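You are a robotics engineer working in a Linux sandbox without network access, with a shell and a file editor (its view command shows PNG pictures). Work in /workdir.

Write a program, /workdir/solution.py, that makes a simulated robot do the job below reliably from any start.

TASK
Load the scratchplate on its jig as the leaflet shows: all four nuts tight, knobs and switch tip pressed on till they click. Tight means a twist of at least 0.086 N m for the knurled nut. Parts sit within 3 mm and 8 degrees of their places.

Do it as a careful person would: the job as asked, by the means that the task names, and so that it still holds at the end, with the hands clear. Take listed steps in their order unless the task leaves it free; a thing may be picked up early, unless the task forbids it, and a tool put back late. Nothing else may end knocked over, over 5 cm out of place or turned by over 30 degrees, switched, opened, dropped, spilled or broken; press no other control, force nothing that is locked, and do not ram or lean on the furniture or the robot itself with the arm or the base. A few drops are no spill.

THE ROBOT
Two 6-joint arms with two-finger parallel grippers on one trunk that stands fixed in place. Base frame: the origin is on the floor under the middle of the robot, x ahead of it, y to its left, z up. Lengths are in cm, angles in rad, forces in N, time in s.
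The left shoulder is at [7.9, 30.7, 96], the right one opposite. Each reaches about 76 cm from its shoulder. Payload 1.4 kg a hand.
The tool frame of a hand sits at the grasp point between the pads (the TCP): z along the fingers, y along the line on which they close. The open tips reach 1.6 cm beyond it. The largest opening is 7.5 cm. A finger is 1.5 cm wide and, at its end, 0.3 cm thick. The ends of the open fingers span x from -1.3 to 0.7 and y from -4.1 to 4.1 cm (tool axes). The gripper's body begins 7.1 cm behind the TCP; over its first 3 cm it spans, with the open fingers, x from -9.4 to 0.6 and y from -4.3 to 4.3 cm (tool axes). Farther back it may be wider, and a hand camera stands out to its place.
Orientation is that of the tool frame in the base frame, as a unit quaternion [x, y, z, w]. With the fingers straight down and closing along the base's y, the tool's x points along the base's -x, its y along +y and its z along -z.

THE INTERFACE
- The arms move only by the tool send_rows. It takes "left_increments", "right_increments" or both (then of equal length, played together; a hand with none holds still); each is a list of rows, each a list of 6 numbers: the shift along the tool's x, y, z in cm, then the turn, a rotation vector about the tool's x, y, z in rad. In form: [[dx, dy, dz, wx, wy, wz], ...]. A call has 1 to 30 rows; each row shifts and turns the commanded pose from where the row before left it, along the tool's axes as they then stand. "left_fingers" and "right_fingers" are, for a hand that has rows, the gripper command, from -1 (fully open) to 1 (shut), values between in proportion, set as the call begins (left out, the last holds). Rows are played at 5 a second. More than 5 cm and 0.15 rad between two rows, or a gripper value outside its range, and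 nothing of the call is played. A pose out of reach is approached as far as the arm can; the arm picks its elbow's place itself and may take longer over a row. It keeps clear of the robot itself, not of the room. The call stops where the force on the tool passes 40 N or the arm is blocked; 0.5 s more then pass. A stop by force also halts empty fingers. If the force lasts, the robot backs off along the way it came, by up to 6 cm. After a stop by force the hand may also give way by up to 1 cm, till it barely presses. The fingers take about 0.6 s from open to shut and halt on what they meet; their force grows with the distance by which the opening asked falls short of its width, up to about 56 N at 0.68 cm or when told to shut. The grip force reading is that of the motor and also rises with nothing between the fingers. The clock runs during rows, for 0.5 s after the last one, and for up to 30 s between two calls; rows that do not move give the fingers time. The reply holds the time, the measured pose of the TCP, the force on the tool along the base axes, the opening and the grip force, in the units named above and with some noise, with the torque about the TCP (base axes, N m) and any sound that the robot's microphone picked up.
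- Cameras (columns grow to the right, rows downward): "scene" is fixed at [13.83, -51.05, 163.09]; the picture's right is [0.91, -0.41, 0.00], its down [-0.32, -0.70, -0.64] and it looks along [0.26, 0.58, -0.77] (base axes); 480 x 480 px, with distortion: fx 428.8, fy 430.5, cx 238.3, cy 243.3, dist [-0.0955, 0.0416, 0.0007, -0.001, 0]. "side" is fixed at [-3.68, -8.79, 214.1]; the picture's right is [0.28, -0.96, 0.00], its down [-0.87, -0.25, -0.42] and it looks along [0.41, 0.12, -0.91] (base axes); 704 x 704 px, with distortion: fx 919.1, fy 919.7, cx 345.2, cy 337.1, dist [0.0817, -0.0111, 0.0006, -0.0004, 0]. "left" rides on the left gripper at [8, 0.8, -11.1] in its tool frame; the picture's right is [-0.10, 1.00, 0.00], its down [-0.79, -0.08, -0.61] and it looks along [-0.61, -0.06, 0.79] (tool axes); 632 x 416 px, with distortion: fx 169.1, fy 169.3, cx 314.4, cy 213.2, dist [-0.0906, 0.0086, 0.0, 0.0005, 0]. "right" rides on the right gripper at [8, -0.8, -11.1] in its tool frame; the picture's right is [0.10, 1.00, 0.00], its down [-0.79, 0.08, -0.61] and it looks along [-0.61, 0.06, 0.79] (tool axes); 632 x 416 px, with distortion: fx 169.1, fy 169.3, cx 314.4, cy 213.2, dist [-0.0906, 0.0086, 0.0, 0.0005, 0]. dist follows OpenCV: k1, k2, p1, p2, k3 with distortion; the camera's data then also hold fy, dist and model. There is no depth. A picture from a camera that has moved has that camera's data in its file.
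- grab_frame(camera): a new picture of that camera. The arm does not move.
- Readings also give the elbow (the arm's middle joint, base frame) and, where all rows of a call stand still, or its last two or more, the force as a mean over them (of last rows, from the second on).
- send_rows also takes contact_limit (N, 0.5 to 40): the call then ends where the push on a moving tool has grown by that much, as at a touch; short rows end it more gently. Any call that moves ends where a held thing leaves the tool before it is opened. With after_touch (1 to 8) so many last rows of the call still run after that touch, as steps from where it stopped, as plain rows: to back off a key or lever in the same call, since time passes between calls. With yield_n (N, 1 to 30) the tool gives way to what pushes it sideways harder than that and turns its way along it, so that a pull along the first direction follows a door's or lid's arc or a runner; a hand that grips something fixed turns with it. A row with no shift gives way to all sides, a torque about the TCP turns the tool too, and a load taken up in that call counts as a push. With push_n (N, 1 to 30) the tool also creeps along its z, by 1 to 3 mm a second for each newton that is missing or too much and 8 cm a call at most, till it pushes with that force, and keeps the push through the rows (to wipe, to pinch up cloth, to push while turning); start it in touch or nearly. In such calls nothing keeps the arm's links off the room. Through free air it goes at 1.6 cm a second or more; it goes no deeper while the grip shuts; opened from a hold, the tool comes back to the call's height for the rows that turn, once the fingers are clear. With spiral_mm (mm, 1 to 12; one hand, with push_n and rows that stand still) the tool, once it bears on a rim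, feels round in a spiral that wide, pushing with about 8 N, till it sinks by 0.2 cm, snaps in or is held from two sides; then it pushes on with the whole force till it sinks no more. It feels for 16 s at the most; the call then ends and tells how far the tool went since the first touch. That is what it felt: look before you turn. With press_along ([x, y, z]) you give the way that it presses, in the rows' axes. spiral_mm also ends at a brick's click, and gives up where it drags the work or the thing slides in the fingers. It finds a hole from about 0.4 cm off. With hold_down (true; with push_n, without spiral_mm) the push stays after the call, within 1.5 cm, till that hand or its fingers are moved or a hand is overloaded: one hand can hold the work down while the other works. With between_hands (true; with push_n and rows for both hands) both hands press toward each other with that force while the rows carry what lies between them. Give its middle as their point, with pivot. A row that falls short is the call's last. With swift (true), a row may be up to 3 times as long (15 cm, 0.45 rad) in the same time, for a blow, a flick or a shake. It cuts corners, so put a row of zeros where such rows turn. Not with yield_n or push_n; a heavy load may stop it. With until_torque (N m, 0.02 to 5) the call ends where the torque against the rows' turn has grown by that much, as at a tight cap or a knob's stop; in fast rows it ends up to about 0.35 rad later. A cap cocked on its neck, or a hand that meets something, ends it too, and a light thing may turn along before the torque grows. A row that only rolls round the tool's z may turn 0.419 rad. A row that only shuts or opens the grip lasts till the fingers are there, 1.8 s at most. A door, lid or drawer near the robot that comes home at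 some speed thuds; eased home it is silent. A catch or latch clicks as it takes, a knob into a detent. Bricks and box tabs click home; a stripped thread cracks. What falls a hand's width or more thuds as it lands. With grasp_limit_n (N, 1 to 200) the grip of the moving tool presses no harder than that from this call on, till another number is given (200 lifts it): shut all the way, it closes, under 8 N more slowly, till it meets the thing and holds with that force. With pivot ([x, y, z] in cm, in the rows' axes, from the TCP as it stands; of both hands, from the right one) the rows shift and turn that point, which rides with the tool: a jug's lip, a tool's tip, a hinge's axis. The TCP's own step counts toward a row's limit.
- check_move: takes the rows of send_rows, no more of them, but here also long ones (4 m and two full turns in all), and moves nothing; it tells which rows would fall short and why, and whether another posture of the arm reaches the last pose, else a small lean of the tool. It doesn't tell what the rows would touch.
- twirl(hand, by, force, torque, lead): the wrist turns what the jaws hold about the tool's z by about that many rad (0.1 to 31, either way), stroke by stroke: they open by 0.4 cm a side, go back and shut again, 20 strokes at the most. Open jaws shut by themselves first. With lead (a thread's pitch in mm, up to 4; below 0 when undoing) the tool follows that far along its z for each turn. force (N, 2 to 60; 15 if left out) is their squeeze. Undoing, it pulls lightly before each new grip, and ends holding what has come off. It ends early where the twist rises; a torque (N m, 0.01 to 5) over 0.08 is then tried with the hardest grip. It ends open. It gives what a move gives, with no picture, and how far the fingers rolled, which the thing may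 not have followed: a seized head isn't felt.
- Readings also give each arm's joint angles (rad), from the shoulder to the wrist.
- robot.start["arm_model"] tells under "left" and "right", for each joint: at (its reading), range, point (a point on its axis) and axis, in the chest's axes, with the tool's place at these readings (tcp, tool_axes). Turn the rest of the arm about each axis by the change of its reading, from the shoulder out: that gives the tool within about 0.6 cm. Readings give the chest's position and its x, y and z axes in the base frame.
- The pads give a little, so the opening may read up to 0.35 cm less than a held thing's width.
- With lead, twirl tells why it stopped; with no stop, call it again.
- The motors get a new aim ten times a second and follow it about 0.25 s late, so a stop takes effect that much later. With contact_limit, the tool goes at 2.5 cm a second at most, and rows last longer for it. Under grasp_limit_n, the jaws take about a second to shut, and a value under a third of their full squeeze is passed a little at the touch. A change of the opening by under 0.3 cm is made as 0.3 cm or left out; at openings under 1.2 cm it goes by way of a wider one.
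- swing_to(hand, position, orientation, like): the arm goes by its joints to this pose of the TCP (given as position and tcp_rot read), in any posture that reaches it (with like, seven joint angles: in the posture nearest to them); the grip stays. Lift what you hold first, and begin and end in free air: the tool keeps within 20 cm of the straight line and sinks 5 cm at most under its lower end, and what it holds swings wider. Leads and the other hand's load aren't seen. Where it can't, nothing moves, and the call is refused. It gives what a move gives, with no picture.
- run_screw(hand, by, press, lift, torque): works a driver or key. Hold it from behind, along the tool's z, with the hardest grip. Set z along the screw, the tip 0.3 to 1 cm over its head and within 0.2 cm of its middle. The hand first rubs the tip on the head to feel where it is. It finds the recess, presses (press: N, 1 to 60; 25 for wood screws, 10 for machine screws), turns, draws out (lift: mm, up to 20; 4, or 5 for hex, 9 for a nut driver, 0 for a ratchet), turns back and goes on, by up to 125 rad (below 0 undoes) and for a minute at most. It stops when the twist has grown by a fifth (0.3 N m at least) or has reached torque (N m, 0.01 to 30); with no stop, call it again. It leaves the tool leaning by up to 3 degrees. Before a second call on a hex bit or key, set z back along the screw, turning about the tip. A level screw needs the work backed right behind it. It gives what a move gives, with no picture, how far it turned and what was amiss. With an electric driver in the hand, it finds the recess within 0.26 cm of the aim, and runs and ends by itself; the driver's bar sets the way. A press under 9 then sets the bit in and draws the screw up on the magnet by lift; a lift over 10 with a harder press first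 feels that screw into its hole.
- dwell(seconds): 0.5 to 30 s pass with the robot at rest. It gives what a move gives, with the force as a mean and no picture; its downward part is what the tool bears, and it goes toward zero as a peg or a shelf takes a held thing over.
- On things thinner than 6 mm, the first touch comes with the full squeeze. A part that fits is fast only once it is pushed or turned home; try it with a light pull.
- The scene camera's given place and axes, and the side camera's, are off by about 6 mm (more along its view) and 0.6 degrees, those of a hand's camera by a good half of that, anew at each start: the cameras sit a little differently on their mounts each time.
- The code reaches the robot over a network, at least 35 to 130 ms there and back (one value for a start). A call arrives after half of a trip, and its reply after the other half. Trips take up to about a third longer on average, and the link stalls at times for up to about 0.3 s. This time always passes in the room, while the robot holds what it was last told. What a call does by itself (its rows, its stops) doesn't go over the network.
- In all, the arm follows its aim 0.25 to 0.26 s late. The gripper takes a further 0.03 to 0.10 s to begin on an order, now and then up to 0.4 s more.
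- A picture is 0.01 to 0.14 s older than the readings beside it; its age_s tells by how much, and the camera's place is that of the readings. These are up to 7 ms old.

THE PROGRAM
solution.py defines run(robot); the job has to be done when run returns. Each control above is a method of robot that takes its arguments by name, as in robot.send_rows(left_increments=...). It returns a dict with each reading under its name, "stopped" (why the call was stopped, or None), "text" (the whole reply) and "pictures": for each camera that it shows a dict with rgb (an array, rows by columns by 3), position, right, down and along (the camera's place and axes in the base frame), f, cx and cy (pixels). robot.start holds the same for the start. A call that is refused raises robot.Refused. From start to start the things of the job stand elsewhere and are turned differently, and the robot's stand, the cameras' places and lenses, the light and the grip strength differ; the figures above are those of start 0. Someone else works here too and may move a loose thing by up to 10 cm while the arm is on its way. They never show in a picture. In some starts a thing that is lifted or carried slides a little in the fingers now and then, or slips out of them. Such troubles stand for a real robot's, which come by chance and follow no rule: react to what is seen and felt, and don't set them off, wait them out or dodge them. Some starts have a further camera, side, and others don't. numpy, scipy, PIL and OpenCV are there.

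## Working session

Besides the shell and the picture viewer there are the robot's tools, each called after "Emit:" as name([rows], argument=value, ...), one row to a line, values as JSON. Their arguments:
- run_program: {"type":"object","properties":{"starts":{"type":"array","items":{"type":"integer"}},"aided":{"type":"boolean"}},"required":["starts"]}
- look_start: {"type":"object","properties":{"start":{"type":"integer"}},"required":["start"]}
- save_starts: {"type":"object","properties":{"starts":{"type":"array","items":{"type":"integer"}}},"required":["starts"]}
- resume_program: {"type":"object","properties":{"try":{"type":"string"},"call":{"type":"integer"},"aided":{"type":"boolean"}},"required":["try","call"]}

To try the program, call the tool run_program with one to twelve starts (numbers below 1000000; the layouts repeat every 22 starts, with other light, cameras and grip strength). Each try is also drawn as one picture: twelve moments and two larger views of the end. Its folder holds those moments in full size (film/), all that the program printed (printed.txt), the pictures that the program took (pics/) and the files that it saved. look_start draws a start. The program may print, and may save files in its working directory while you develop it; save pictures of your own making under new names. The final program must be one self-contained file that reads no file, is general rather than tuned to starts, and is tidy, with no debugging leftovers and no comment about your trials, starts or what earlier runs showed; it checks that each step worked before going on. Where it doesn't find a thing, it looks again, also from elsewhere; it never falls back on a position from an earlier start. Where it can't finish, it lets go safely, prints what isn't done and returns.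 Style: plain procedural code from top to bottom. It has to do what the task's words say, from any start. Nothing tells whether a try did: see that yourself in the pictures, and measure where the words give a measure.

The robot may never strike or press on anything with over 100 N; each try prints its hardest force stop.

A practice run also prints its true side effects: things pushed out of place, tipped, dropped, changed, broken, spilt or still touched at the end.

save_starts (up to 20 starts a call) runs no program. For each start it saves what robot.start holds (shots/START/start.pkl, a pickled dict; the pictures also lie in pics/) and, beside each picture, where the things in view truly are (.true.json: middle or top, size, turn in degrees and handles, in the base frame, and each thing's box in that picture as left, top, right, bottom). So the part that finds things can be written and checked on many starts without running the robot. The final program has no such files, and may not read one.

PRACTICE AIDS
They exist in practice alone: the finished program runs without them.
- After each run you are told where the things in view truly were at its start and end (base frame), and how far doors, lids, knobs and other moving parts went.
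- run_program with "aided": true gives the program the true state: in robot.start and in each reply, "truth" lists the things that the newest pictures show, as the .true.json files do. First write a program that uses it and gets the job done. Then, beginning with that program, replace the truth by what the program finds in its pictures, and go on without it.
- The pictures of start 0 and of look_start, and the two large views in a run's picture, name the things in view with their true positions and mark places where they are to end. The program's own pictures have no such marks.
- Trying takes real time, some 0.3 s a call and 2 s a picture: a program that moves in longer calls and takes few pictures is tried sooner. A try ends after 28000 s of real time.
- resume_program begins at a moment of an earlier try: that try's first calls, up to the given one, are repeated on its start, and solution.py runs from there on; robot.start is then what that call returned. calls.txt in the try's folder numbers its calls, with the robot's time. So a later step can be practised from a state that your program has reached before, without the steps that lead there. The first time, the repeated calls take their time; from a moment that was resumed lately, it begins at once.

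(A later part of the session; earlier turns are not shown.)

View /workdir/v/a.png

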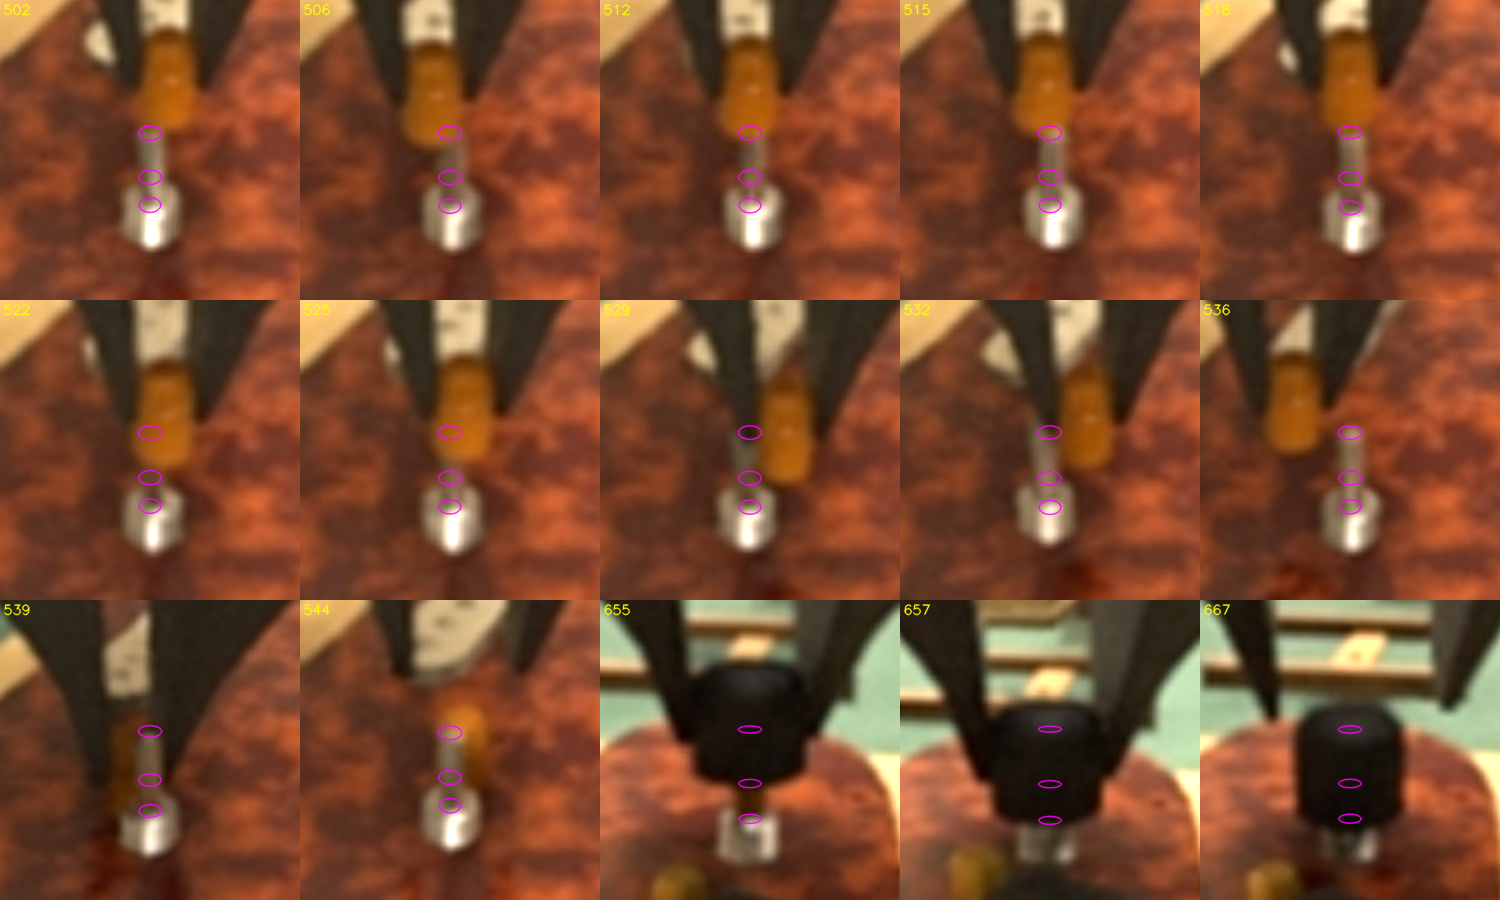

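```bash
cd /workdir && wc src/*.py dev/hooks.py dev/mock*.py && cat src/a_core.py src/b_see.py
```

```text
   373   1945  14835 src/a_core.py
   331   2079  16961 src/b_see.py
   497   3318  25227 src/c_parts.py
   385   2823  21206 src/d_plan.py
   372   2153  17493 src/e_hands.py
   159    969   7939 src/f_job.py
   153    898   6968 src/g_fasten.py
    39    174   1561 src/h_run.py
    51    206   3248 dev/hooks.py
    44    143   2519 dev/mock.py
    30     90   1198 dev/mock_extra.py
  2434  14798 119155 total
"""Load a scratchplate on its jig with two soft arms and their hand cameras.

Lengths are in cm. Poses are 4 x 4 matrices. The bench frame has its origin on
the bench top under the middle of the jig, x toward the pickup slots, y to the
left, z up. Each arm calibrates itself against the jig from its own pictures.
"""
import cv2
import numpy as np
from scipy.spatial import ConvexHull
from scipy.spatial.transform import Rotation

rad = np.radians
SIDE = {"left": 1, "right": -1}
BENCH_HEIGHT = 74.0
JIG_TOP = 2.6
FULL_OPENING = 7.5
TIP_CORNER = np.array([0.6, 0.0, 1.6])
FOREARM = np.hypot(24.5, 6.0)
FOREARM_ANGLE = np.arctan2(6.0, 24.5)

state = {}


class Trouble(Exception):
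    """A step did not work out."""


class Dropped(Trouble):
    """The held part has left the fingers."""


class Blocked(Trouble):
    """The arm could not go where it was to go."""


def note(*words):
    print(*words)


# ---------------------------------------------------------------- geometry

def turn(axis, angle):
    """Pose that turns about one axis; angle may be an array."""
    angle = np.asarray(angle, float)
    pose = np.zeros(angle.shape + (4, 4))
    i, j = (axis + 1) % 3, (axis + 2) % 3
    pose[..., 3, 3] = pose[..., axis, axis] = 1
    pose[..., i, i] = pose[..., j, j] = np.cos(angle)
    pose[..., j, i] = np.sin(angle)
    pose[..., i, j] = -np.sin(angle)
    return pose


def shift(x, y=None, z=0.0):
    """Pose that shifts by three numbers, by a vector or by an array of vectors."""
    way = np.asarray(x, float) if y is None else np.stack(np.broadcast_arrays(x, y, z), -1)
    pose = np.zeros(way.shape[:-1] + (4, 4)) + np.eye(4)
    pose[..., :3, 3] = way
    return pose


def flat(x, y, yaw, z=0.0):
    return shift(x, y, z) @ turn(2, yaw)


def to_pose(six):
    pose = shift(six[:3])
    pose[:3, :3] = cv2.Rodrigues(np.array(six[3:6], float))[0]
    return pose


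def to_six(pose):
    return np.concatenate([pose[..., :3, 3], Rotation.from_matrix(pose[..., :3, :3]).as_rotvec()], -1)


def inv(pose):
    return np.linalg.inv(pose)


def apply(pose, points):
    """Points moved by a pose, or one point moved by an array of poses."""
    if pose.ndim > 2:
        return pose[..., :3, :3] @ np.asarray(points, float) + pose[..., :3, 3]
    return np.asarray(points, float) @ pose[:3, :3].T + pose[:3, 3]


def wrap(angle, period=2 * np.pi):
    return (angle + period / 2) % period - period / 2


def yaw_of(pose):
    return np.arctan2(pose[..., 1, 0], pose[..., 0, 0])


def norm(vector):
    return float(np.linalg.norm(vector))


def jacobian(function, x, step=1e-5):
    value = function(x)
    return value, np.stack([(function(x + step * e) - value) / step for e in np.eye(len(x))], -1)


DOWN = turn(1, np.pi).round()


def hand_pose(corner, heading, lean, bank=0.0):
    """Tool pose with the fingers' lower corner at a point, leaning out along a heading."""
    return shift(corner) @ turn(2, heading) @ turn(1, -lean) @ turn(0, bank) @ DOWN @ shift(-TIP_CORNER)


def hand_angles(pose):
    heading, pitch, bank = Rotation.from_matrix((pose @ DOWN)[:3, :3]).as_euler("ZYX")
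    return np.array([heading, -pitch, bank])


def corner_of(pose):
    return apply(pose, TIP_CORNER)


# -------------------------------------------------------------- kinematics

LINKS = [(shift(0, 0, 0), 2, 0.0), (shift(2, 0, 0), 1, 0.0), (shift(0, 0, 26.4), 1, -np.pi / 2),
         (shift(24.5, 0, 6), 1, -np.pi / 2), (shift(0, 0, -7.4), 0, 0.0), (shift(0, 0, 0), 2, 0.0)]
WRIST = np.array([-4.4, 0, -16.63])
FLANGE = shift(WRIST) @ DOWN
CAMERA_MOUNT = {"left": to_pose([8.054, 0.787, -11.067, -0.4963, -0.5480, 1.6015]),
                "right": to_pose([8.035, -0.799, -11.053, -0.5338, -0.4840, 1.4154])}

# Arm errors: base (6), joint offsets (6), sag of the pitch joints (3), tool (6).
ERROR_SPREAD = np.array([1.5, 1.5, 1.0, 0.006, 0.006, 0.02, 0.015, 0.015, 0.015, 0.035, 0.035, 0.035,
                         0.01, 0.01, 0.01, 0.1, 0.1, 0.1, 0.005, 0.005, 0.005])


def forward(hand, joints):
    pose = shift(6, 30 * SIDE[hand], 96)
    for i, (link, axis, zero) in enumerate(LINKS):
        pose = pose @ link @ turn(axis, joints[..., i] + zero)
    return pose @ FLANGE


def inverse(hand, pose):
    """Joint angles for read poses, and by how much the arm is too short for them."""
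    x, y, z = np.moveaxis(apply(pose, WRIST) - [6, 30 * SIDE[hand], 96], -1, 0)
    azimuth = np.arctan2(y, x)
    local = turn(2, -azimuth) @ pose
    swing = np.arcsin(np.clip(local[..., 1, 2], -1, 1))
    pitch = np.arctan2(local[..., 0, 2], -local[..., 2, 2])
    roll = yaw_of(turn(0, -swing) @ turn(1, pitch) @ local @ DOWN)
    out, up = np.hypot(x, y) - 2 - 7.4 * np.sin(pitch), z + 7.4 * np.cos(pitch)
    span = np.hypot(out, up)
    bend = np.arccos(np.clip((span ** 2 - 26.4 ** 2 - FOREARM ** 2) / (2 * 26.4 * FOREARM), -1, 1))
    shoulder = np.pi / 2 - np.arctan2(up, out) - np.arctan2(FOREARM * np.sin(bend), 26.4 + FOREARM * np.cos(bend))
    elbow = bend + FOREARM_ANGLE
    return np.stack([azimuth, shoulder, elbow, np.pi - shoulder - elbow - pitch, swing, roll], -1), span - 26.4 - FOREARM


def correction(hand, joints, errors):
    """What lies between the read tool pose and the true one, in the tool frame."""
    pitches = np.cumsum(joints[..., 1:4], -1)
    hand_load = np.sin(pitches[..., 2])
    forearm_load = np.sin(pitches[..., 1] - FOREARM_ANGLE) + 0.35 * hand_load
    bent = joints + errors[6:12]
    bent[..., 1:4] += errors[12:15] * np.stack(
        [np.sin(pitches[..., 0]) + 0.6 * forearm_load, forearm_load, hand_load], -1)
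    return inv(forward(hand, joints)) @ forward(hand, bent) @ to_pose(errors[15:21])


def true_pose(hand, read):
    """Bench pose of the tool for a read pose."""
    arm = state[hand]
    base = inv(state["bench"] @ to_pose(arm["errors"][:6]))
    return base @ read @ correction(hand, inverse(hand, read)[0], arm["errors"]) @ arm["drift"]


def read_pose(hand, pose):
    """The pose that the arm has to read for the tool to be at a bench pose."""
    arm = state[hand]
    wanted = read = state["bench"] @ to_pose(arm["errors"][:6]) @ pose @ inv(arm["drift"])
    for _ in range(3):
        read = wanted @ inv(correction(hand, inverse(hand, read)[0], arm["errors"]))
    return read


def slack(hand, read):
    """Room left to the nearest limit of the arm, in rad; below zero is out of reach."""
    joints, short = inverse(hand, read)
    _, shoulder, elbow, pitch, swing, roll = np.moveaxis(joints, -1, 0)
    return np.min([elbow - 0.52 - 0.05 * np.maximum(short, 0), 2.85 - elbow, shoulder + 0.7, 1.50 - abs(pitch),
                   1.45 - abs(swing), 2.03 - abs(roll)], 0)


def reach(hand, pose):
    return slack(hand, read_pose(hand, pose))


def calibrate(hand):
    """Fit the arm's errors to all camera poses that were measured against the jig."""
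    arm = state[hand]
    sights = arm["sights"][:12] + arm["sights"][12:][-60:]
    reads, cameras, weights = (np.array(column) for column in zip(*sights))
    joints = np.array([inverse(hand, read)[0] for read in reads])
    seen = inv(cameras)

    def misses(errors):
        tool = inv(state["bench"] @ to_pose(errors[:6])) @ reads @ correction(hand, joints, errors)
        return np.einsum("nij,nj->ni", weights, to_six(seen @ tool @ arm["mount"]))

    for _ in range(3):
        miss, slope = jacobian(misses, arm["errors"])
        trust = 1 / np.sqrt(1 + (miss ** 2).sum(1) / 20) if len(sights) > 3 else np.ones(len(sights))
        rows = (slope * trust[:, None, None]).reshape(-1, len(ERROR_SPREAD))
        arm["errors"] = arm["errors"] - np.linalg.solve(
            rows.T @ rows + np.diag(ERROR_SPREAD ** -2),
            rows.T @ (miss * trust[:, None]).ravel() + arm["errors"] / ERROR_SPREAD ** 2)


# ------------------------------------------------------------------ motion

SHAKE = np.array([0.004, 0.004, -0.007, 0.008, 0.009, 0.009])
LEAD_LIMIT = np.array([2.0, 2.0, 2.0, 0.08, 0.08, 0.08])
STIFFNESS = np.array([32000, 32000, 32000, 4000, 4000, 4000])  # of the joints, in N cm per rad


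def reading(hand, name):
    return state["reply"][hand + "_" + name]


def measured(hand):
    pose = shift(reading(hand, "position"))
    pose[:3, :3] = Rotation.from_quat(reading(hand, "tcp_rot")).as_matrix()
    return pose


def where(hand):
    """Bench pose of the tool, by the readings."""
    return true_pose(hand, measured(hand))


def play(hand, reads, opening=None, **options):
    """Send the tool through a list of read poses; False if it was stopped."""
    arm = state[hand]
    if opening is not None:
        options[hand + "_fingers"] = float(np.clip(1 - 2 * opening / FULL_OPENING, -1, 1))
    for first in range(0, len(reads), 30):
        rows = []
        for read in reads[first:first + 30]:
            rows.append(to_six(inv(arm["command"]) @ read).tolist())
            arm["command"] = read
        state["reply"] = state["robot"].send_rows(**{hand + "_increments": rows}, **options)
        state["heard"] += [line for line in state["reply"]["text"].split("\n") if "heard" in line]
        if state["reply"]["stopped"] or "out of reach" in state["reply"]["text"]:
            arm.update(command=measured(hand), aim=where(hand), doubt=9.0)
            if arm["held"] and "left the tool" in state["reply"]["text"]:
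                raise Dropped(hand)
            return False
    return True


def between(start, end, step):
    """Tool poses from one to another, the fingertips going straight."""
    a, b = corner_of(start), corner_of(end)
    angles, change = hand_angles(start), wrap(hand_angles(end) - hand_angles(start))
    count = int(np.ceil(max(norm(b - a) / step, norm(change) / 0.12, 1)))
    shares = np.arange(1, count + 1)[:, None] / count
    return list(hand_pose(a + (b - a) * shares, *(angles + change * shares).T))


def fine_steps(hand, start, reads):
    """The same path with no row longer than the robot allows, and slower where the arm is nearly stretched."""
    path = []
    for read in reads:
        six, elbows = to_six(inv(start) @ read), inverse(hand, np.array([start, read]))[0][:, 2]
        bending = abs(elbows[1] - elbows[0]) / np.interp(elbows.min(), (0.6, 1.3), (0.03, 0.15))
        count = int(np.ceil(max(norm(six[:3]) / 4.5, norm(six[3:]) / 0.145, bending, 1)))
        path += [start @ to_pose(six * k / count) for k in range(1, count)] + [read]
        start = read
    return path


def shaken(hand, read, count=6, size=0.8):
    """A dying shake of all joints, which frees them from their friction."""
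    joints = inverse(hand, read)[0]
    rest = inv(forward(hand, joints)) @ read
    return [forward(hand, joints + SHAKE * share * (-1) ** k) @ rest
            for k, share in enumerate(np.linspace(size, 0.15, count))] + [read]


def commands(hand, poses):
    """What the arm has to be told for the tool to come to rest at bench poses."""
    arm = state[hand]
    reads = read_pose(hand, np.array(poses))
    if slack(hand, reads).min() < min(-0.12, slack(hand, arm["command"]) - 0.05):
        raise Blocked("a pose is out of reach")
    return shift(arm["lead"][:3]) @ reads @ to_pose([0, 0, 0, *arm["lead"][3:]])


def move(hand, *poses, step=3.0, wait=0, shake=0, rest=0, **options):
    """Move through bench poses. step is the way per row; wait, shake and rest are rows before and after."""
    arm = state[hand]
    path, last = [], arm["aim"]
    for pose in poses:
        path += between(last, pose, step)
        last = pose
    reads = fine_steps(hand, arm["command"], commands(hand, path))
    way = norm(corner_of(last) - corner_of(arm["aim"])) + 10 * norm(wrap(hand_angles(last) - hand_angles(arm["aim"])))
    if shake:
        reads += shaken(hand, reads[-1], shake)
    arm.update(aim=last, hurried=not shake and rest < 3 and way > 1, doubt=arm["doubt"] + 0.03 + (way / 8) ** 2)
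    return play(hand, [arm["command"]] * wait + reads + reads[-1:] * rest, **options)


def give(hand, read):
    """How the joints give way to one newton from below at the fingertips, and by how much these then rise."""
    levers = jacobian(lambda joints: corner_of(forward(hand, joints))[2], inverse(hand, read)[0])[1]
    return levers / STIFFNESS, levers @ (levers / STIFFNESS)


def glide(hand, poses, depths=0.0, shake=0.8):
    """Go through bench poses, one a row, with the joints kept loose.

    With a depth the tool is sent that far beyond the pose, in the way that makes the soft arm press straight down."""
    arm = state[hand]
    reads = commands(hand, poses)
    joints, (bending, rise) = inverse(hand, reads)[0], give(hand, reads[-1])
    reads = reads @ inv(forward(hand, joints)) @ forward(hand, joints - np.outer(depths, bending) / rise)
    loose = [shaken(hand, read, 1, shake * (-1) ** k)[0] for k, read in enumerate(reads)]
    arm["aim"], arm["hurried"] = poses[-1], False
    return play(hand, fine_steps(hand, arm["command"], loose + shaken(hand, reads[-1], 3, 0.7 * shake)))


def lag(hand):
    """By how much the tool falls short of its aim: a shift in base axes and a turn in its own."""
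    wanted, got = read_pose(hand, state[hand]["aim"]), measured(hand)
    return np.concatenate([wanted[:3, 3] - got[:3, 3], to_six(inv(got) @ wanted)[3:]])


def learn(hand, most=1.0):
    """Add the lag of a tool in free air to the lead of its commands. Each move ends with some scatter, so average."""
    arm = state[hand]
    gain = min(most, arm["doubt"] / (arm["doubt"] + 1))
    arm["lead"] = np.clip(arm["lead"] + gain * lag(hand), -LEAD_LIMIT, LEAD_LIMIT)
    arm["doubt"] = gain


def settle(hand, *poses, within=0.1, tries=3, **options):
    """Move through poses in free air, and try the last one again till the readings agree with it."""
    for _ in range(tries):
        if not move(hand, *poses, shake=4, **options):
            return False
        miss = lag(hand)
        learn(hand)
        if norm(miss[:3] * [1, 1, 0.6]) < within and norm(miss[3:]) < within / 6:
            break
        poses, options = poses[-1:], {}
    return True


def fingers(hand, opening, force=200.0, rows=3):
    """Set the opening; at zero the fingers shut with the given force. Returns the opening read."""
    play(hand, [state[hand]["command"]] * rows, opening, grasp_limit_n=float(force))
    return reading(hand, "gripper_width")


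def begin(robot):
    state.clear()
    state.update(robot=robot, reply=robot.start, heard=[], bench=shift(0, 0, BENCH_HEIGHT), parts=[], wall=np.inf,
                 ground=0.0)
    for hand in SIDE:
        state[hand] = dict(errors=np.zeros(len(ERROR_SPREAD)), drift=np.eye(4), command=measured(hand), lead=np.zeros(6),
< truncated lines 384-437 >
...n + 1.01, 0.5)
    profile = sample(image, spots[:, None] + steps[None, :, None] * normals[:, None])
    fall, steps = profile[:, :-2] - profile[:, 2:], steps[1:-1]
    best = np.clip(np.argmax(fall * np.exp(-0.3 * (steps / span) ** 2), 1), 1, len(steps) - 2)
    before, peak, after = (fall[np.arange(len(best)), best + k] for k in (-1, 0, 1))
    offset = steps[best] + 0.5 * np.clip(0.5 * (before - after) / np.minimum(before - 2 * peak + after, -1e-6), -1, 1)
    return spots + offset[:, None] * normals, np.where(abs(offset) < span, peak, 0)


def edge_normals(view, pose, points, along, outward):
    """Pixels of edge points and the picture's normals there, pointing the outward way."""
    spots = project(view, apply(pose, points))
    tangent = project(view, apply(pose, points + 0.01 * along)) - spots
    normals = tangent[:, ::-1] * [1, -1] / (np.linalg.norm(tangent, axis=1, keepdims=True) + 1e-12)
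    side = ((project(view, apply(pose, points + 0.01 * outward)) - spots) * normals).sum(1)
    return spots, normals * np.sign(side)[:, None]


# ------------------------------------------------------------- own fingers

FINGER_EDGES = [((-0.49, 0.0, 1.57), (-1.88, 0.0, -0.03), 8, (0, -1, 0)),
                ((-1.88, 0.0, -0.03), (-5.13, 0.24, -3.59), 6, (0, -1, 0)),
                ((0.64, 0.28, 1.6), (0.64, 0.76, -1.16), 8, (0, 1, 0)),
                ((0.64, 0.76, -1.16), (0.66, 2.28, -4.84), 16, (0, 1, 0)),
                ((0.6, 0.0, 1.58), (-0.49, 0.0, 1.57), 2, (0, -1, 0)),
                ((0.6, 0.1, 1.59), (0.63, 0.18, 1.59), 1, (0, 0, 1))]
FINGER_BLOCKS = [[(0.62, 0, 1.6), (0.62, 0.28, 1.6), (-0.5, 0, 1.6), (0.64, 0.76, -1.16), (0.64, 0, -1.16),
                  (-2.9, 0.07, -1.16)],
                 [(0.64, 0.76, -1.16), (0.64, 0, -1.16), (-2.9, 0.07, -1.16), (0.66, 2.3, -4.84),
                  (0.66, 2.6, -6.7), (-7.5, 0.3, -6.0), (-7.5, 2.6, -7.0)]]
BODY_BLOCKS = [[(x, y, z) for x, z in ((0.7, -6.6), (-9.4, -7), (0.9, -10.4)) for y in (-4.9, 4.9)],
               [(x, y, z) for x in (-7.5, -1.0) for y in (-3.0, 3.0) for z in (-10, -15)]]


def on_finger(points, side, opening):
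    return np.asarray(points, float) * [1, side, 1] + [0, side * opening / 2, 0]


def fit_mount(hand, view, opening):
    """Refine where the camera sits on the hand from the outline of the empty fingers."""
    arm = state[hand]
    points, along, outward = [], [], []
    for side in (1, -1):
        for start, end, count, way in FINGER_EDGES:
            start, end = on_finger([start, end], side, opening)
            for share in (np.arange(count) + 0.8) / (count + 0.6):
                points.append(start + share * (end - start))
                along.append(end - start)
                outward.append(np.multiply(way, [1, side, 1]))
    points, along, outward = np.array(points), np.array(along), np.array(outward)
    grey = view["soft"].mean(2)
    spread = np.array([0.25, 0.25, 0.35, 0.004, 0.004, 0.004])
    offset = to_six(inv(CAMERA_MOUNT[hand]) @ arm["mount"])
    for span in (3, 2) if len(arm["finger_edges"]) > 2 else (10, 7, 5, 3, 2):
        spots, normals = edge_normals(view, inv(arm["mount"]), points, along, outward)
        found, steep = find_edges(-grey, spots, normals, span)
        good = (steep > 5) & (sample(grey, found - 1.6 * normals) < 80)
        edges = arm["finger_edges"] + [(points[good], found[good], normals[good])]
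        known, seen, ways = (np.vstack(column) for column in zip(*edges))

        def misses(six):
            spots = project(view, apply(inv(CAMERA_MOUNT[hand] @ to_pose(six)), known))
            return ((spots - seen) * ways).sum(1) - EDGE_BLEED

        for _ in range(3):
            miss, slope = jacobian(misses, offset)
            weight = 4 / (1 + (miss / max(0.3, span / 5)) ** 2) / np.sqrt(len(edges))
            offset = offset - np.linalg.solve(slope.T @ (weight[:, None] * slope) + np.diag(spread ** -2),
                                              slope.T @ (weight * miss) + offset / spread ** 2)
        arm["mount"] = CAMERA_MOUNT[hand] @ to_pose(offset)
    arm["finger_edges"] = edges


def hand_mask(hand, view, opening):
    """Pixels that the hand itself covers."""
    mask = np.zeros(view["rgb"].shape[:2], np.uint8)
    blocks = [on_finger(block, side, opening) for block in FINGER_BLOCKS for side in (1, -1)] + BODY_BLOCKS
    for block in blocks:
        spots = project(view, apply(inv(state[hand]["mount"]), block))
        cv2.fillConvexPoly(mask, cv2.convexHull(np.round(spots * 16).astype(np.int32)), 1, shift=4)
    return cv2.dilate(mask, np.ones((3, 3), np.uint8))


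# ----------------------------------------------------------------- the jig

SLOTS = [(2.5, 7.6), (2.5, 2.0), (2.5, -3.6)]
STUDS = [(-4.8, 4.8), (-4.8, 0.0), (-4.8, -4.8), (-3.6, -9.5)]


def oblong(length, width, radius=0.0, middle=(0, 0), count=5):
    """Outline of a rectangle with round corners, anticlockwise."""
    outline = []
    for k, (sx, sy) in enumerate(((1, 1), (-1, 1), (-1, -1), (1, -1))):
        for angle in (k + np.linspace(0, 1, count if radius else 1)) * np.pi / 2:
            point = (sx * (length / 2 - radius) + radius * np.cos(angle), sy * (width / 2 - radius) + radius * np.sin(angle))
            if not outline or min(norm(np.subtract(point, outline[i])) for i in (0, -1)) > 1e-6:
                outline.append(point)
    return np.array(outline) + middle


def disc(diameter, middle=(0, 0), count=24):
    angles = np.arange(count) * 2 * np.pi / count
    return np.c_[np.cos(angles), np.sin(angles)] * diameter / 2 + middle


def pot_pocket(middle):
    angles = np.linspace(-1.78, 1.78, 15)
    return np.vstack([np.c_[np.cos(angles), np.sin(angles)] * 1.235, [(-1.945, 0.845), (-1.945, -0.845)]]) + middle


JIG_OUTLINE = oblong(18.0, 26.6, 0.86)
POCKETS = ([oblong(8.44, 2.49, 1.245, slot, 7) for slot in SLOTS]
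           + [oblong(1.7, 1.9, 0, STUDS[0]), pot_pocket(STUDS[1]), pot_pocket(STUDS[2]), oblong(2.48, 1.99, 0, STUDS[3])])


def edge_points(outline, height, spacing, sign=1):
    """Points, tangents and outward normals along an anticlockwise outline."""
    rows = []
    for start, end in zip(outline, np.roll(outline, -1, 0)):
        length = norm(end - start)
        dx, dy = (end - start) / length
        count = max(1, int(round(length / spacing)))
        for share in (np.arange(count) + 0.75) / (count + 0.5):
            rows.append([[*(start + share * (end - start)), height], [dx, dy, 0], [sign * dy, -sign * dx, 0]])
    return np.array(rows)


JIG_EDGES = np.vstack([edge_points(JIG_OUTLINE, JIG_TOP, 0.55)]
                      + [edge_points(pocket, JIG_TOP, 0.45, -1) for pocket in POCKETS])


def track_jig(view, pose, spans, spread, edges=JIG_EDGES):
    """Camera pose from the jig's edges: the pose, its information matrix, the edges that agree and that show."""
    points, along, outward = edges.transpose(1, 0, 2)
    red, warmth = view["soft"][..., 0].copy(), view["soft"][..., 0] - view["soft"][..., 2]
    hidden = cv2.dilate(view["hidden"], np.ones((5, 5), np.uint8))
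    offset = np.zeros(6)
    for span in spans:
        into = inv(pose @ to_pose(offset))
        spots, normals = edge_normals(view, into, points, along, outward)
        found, steep = find_edges(red, spots, normals, span)
        inside = sample(red, found - 2 * normals)
        usable = (apply(into, points)[:, 2] > 1) & in_frame(view, spots) & (sample(hidden, spots, cv2.INTER_NEAREST) == 0)
        good = usable & (steep > 6) & (sample(warmth, found - 2 * normals) > 0.27 * inside)
        if good.sum() < 25:
            return pose, np.zeros((6, 6)), 0, int(usable.sum())

        def misses(six):
            spots = project(view, apply(inv(pose @ to_pose(six)), points[good]))
            return ((spots - found[good]) * normals[good]).sum(1) + EDGE_BLEED

        for _ in range(3):
            miss, slope = jacobian(misses, offset)
            weight = 4 / (1 + (miss / max(0.3, span / 6)) ** 2)
            information = slope.T @ (weight[:, None] * slope)
            offset = offset - np.linalg.solve(information + np.diag(spread ** -2),
                                              slope.T @ (weight * miss) + offset / spread ** 2)
    return pose @ to_pose(offset), information, int((abs(miss) < 0.7).sum()), int(usable.sum())


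def catch_jig(view, pose, edges=JIG_EDGES):
    """Like track_jig, but from a camera pose that may be several degrees off."""
    points, _, outward = edges.transpose(1, 0, 2)
    soft = cv2.GaussianBlur(view["soft"], (0, 0), 1.4)
    woodiness = np.clip(soft[..., 0] - soft[..., 2], 0, None) * soft[..., 0]
    sides = np.stack([apply(inv(pose), points + k * outward) for k in (-0.5, 0.5)])
    scores = []
    for a in np.linspace(-0.16, 0.16, 19):
        for b in np.linspace(-0.16, 0.16, 19):
            for c in (-0.08, 0.0, 0.08):
                values = sample(woodiness, project(view, apply(to_pose([0, 0, 0, a, b, c]), sides)), cv2.INTER_LINEAR)
                scores.append(((values[0] - values[1]).sum(), (a, b, c)))
    spread = np.array([3, 3, 3, 0.2, 0.2, 0.2])
    fits = [track_jig(view, pose @ inv(to_pose([0, 0, 0, *angles])), (12, 8, 6, 4, 3, 2, 2), spread, edges)
            for _, angles in sorted(scores, reverse=True)[:4]]
    return max(fits, key=lambda fit: fit[2])


def look(hand, steady=True):
    """A picture of a hand's camera, with its bench pose and that of the tool. steady: the hand touches nothing."""
    arm = state[hand]
    if arm["hurried"]:
        state["reply"], arm["hurried"] = state["robot"].dwell(seconds=0.5), False
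    view = make_view(state["robot"].grab_frame(camera=hand)["pictures"][hand])
    view["hand"], view["opening"] = hand, reading(hand, "gripper_width")
    if arm["held"] is None and view["opening"] > 4.5 and len(arm["finger_edges"]) < 10:
        fit_mount(hand, view, view["opening"])
    view["mount"], view["hidden"] = arm["mount"], hand_mask(hand, view, view["opening"])
    view["read"] = view["given"] @ inv(CAMERA_MOUNT[hand])
    view["read"][:3, 3] = reading(hand, "position")
    arm["drift"] = np.eye(4)
    view["pose"] = true_pose(hand, view["read"]) @ arm["mount"]
    locate(view, steady)
    return view


def locate(view, steady):
    """Correct a view's pose by the jig, where that shows, and teach the arm from it."""
    hand, arm = view["hand"], state[view["hand"]]
    carry(hand, view["pose"] @ inv(arm["mount"]))
    shown = np.ones(len(JIG_EDGES), bool)
    for planes in solids(state["parts"]):
        shown &= ~behind(JIG_EDGES[:, 0], view["pose"][:3, 3], planes, -0.15)
    if len(arm["sights"]) < 3:
        pose, information, agreeing, usable = catch_jig(view, view["pose"], JIG_EDGES[shown])
    else:
        spread = np.array([0.1, 0.1, 0.08, 0.004, 0.004, 0.004]) * max(1, 20 / len(arm["sights"]))
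        pose, information, agreeing, usable = track_jig(view, view["pose"], (5, 3, 2, 2), spread, JIG_EDGES[shown])
    view["fixed"], view["agree"] = agreeing > max(40 if arm["sights"] else 90, 0.65 * usable), (agreeing, usable)
    if view["fixed"]:
        view["pose"] = pose
        if steady:
            cover = inv(information + np.eye(6)) + np.diag(np.array([0.05, 0.05, 0.05, 0.0015, 0.0015, 0.0015]) ** 2)
            arm["sights"].append((view["read"], pose, np.linalg.cholesky(inv(cover)).T))
            calibrate(hand)
        arm["drift"] = inv(true_pose(hand, view["read"])) @ pose @ inv(arm["mount"])
    view["tool"] = view["pose"] @ inv(arm["mount"])
    carry(hand, view["tool"])


def from_above(view, height, xs, ys):
    """The picture laid out on a level plane, rows along x, and where it is valid."""
    grid = np.stack([*np.meshgrid(xs, ys, indexing="ij"), np.full((len(xs), len(ys)), height)], -1)
    points = apply(inv(view["pose"]), grid)
    spots = project(view, points)
    valid = (points[..., 2] > 1) & in_frame(view, spots, 1) & (sample(view["hidden"], spots, cv2.INTER_NEAREST) == 0)
    return sample(view["soft"], spots, cv2.INTER_LINEAR), valid


def jig_guesses(view):
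    """Scored places (x, y, yaw) where the view shows something like the jig."""
    cell = 0.5
    xs, ys = np.arange(5, 105, cell), np.arange(-70, 90, cell)
    image, valid = from_above(view, JIG_TOP, xs, ys)
    wood = ((image[..., 0] > 1.45 * image[..., 2]) & (image[..., 0] > 1.03 * image[..., 1])
            & (image[..., 1] > 0.68 * image[..., 0]) & (image[..., 0] > 100))
    evidence = np.where(valid, np.where(wood, 1.0, -1.0), 0).astype(np.float32)
    guesses = []
    for yaw in np.arange(-np.pi, np.pi, rad(6)):
        stencil = np.zeros((81, 81), np.float32)
        for outlines, value in (([oblong(22, 30.6, 2)], -1.2), ([JIG_OUTLINE], 1), (POCKETS, -3)):
            for outline in outlines:
                spots = outline @ turn(2, yaw)[:2, :2].T / cell + 40
                cv2.fillConvexPoly(stencil, np.round(spots[:, ::-1] * 16).astype(np.int32), value, shift=4)
        scores = cv2.filter2D(evidence, -1, stencil - 0.15 * (stencil > 0), borderType=cv2.BORDER_CONSTANT)
        i, j = np.unravel_index(np.argmax(scores), scores.shape)
        guesses.append((float(scores[i, j]), xs[i], ys[j], yaw))
    return sorted(guesses, reverse=True)[:2]


def set_bench(pose):
    aims = {hand: read_pose(hand, state[hand]["aim"]) for hand in SIDE}
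    state["bench"] = pose
    for hand in SIDE:
        state[hand]["aim"] = true_pose(hand, aims[hand])


def find_jig():
    """Set the bench frame: guess from all cameras, confirm with the left hand's."""
    robot, level = state["robot"], shift(0, 0, BENCH_HEIGHT)
    fixed = [name for name in robot.start["pictures"] if name not in SIDE]
    for corner, heading in (((40, 26, 19), 0.0), ((34, 20, 20), -0.35), ((32, 28, 20), 0.45), ((46, 18, 20), -0.2)):
        set_bench(level)
        move("left", hand_pose(corner, heading, 0.35), rest=3)
        views = [make_view(robot.grab_frame(camera=name)["pictures"][name]) for name in fixed]
        view = make_view(robot.grab_frame(camera="left")["pictures"]["left"])
        fit_mount("left", view, reading("left", "gripper_width"))
        view["hidden"] = hand_mask("left", view, reading("left", "gripper_width"))
        for _, x, y, yaw in sorted(sum((jig_guesses(one) for one in views + [view]), []), reverse=True):
            bench = level @ flat(x, y, yaw)
            pose, _, agreeing, usable = catch_jig(view, inv(bench) @ view["given"])
            if agreeing > max(150, 0.55 * usable):
                for one in views:
                    seen, _, count, _ = track_jig(one, inv(bench) @ one["given"], (4, 3, 2, 2),
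                                                  np.array([1, 1, 1, 0.03, 0.03, 0.05]))
                    if count > 200:
                        found = one["given"] @ inv(seen)
                        bench = level @ flat(found[0, 3], found[1, 3], yaw_of(found))
                set_bench(bench)
                return
    raise Trouble("the jig was not found")
```

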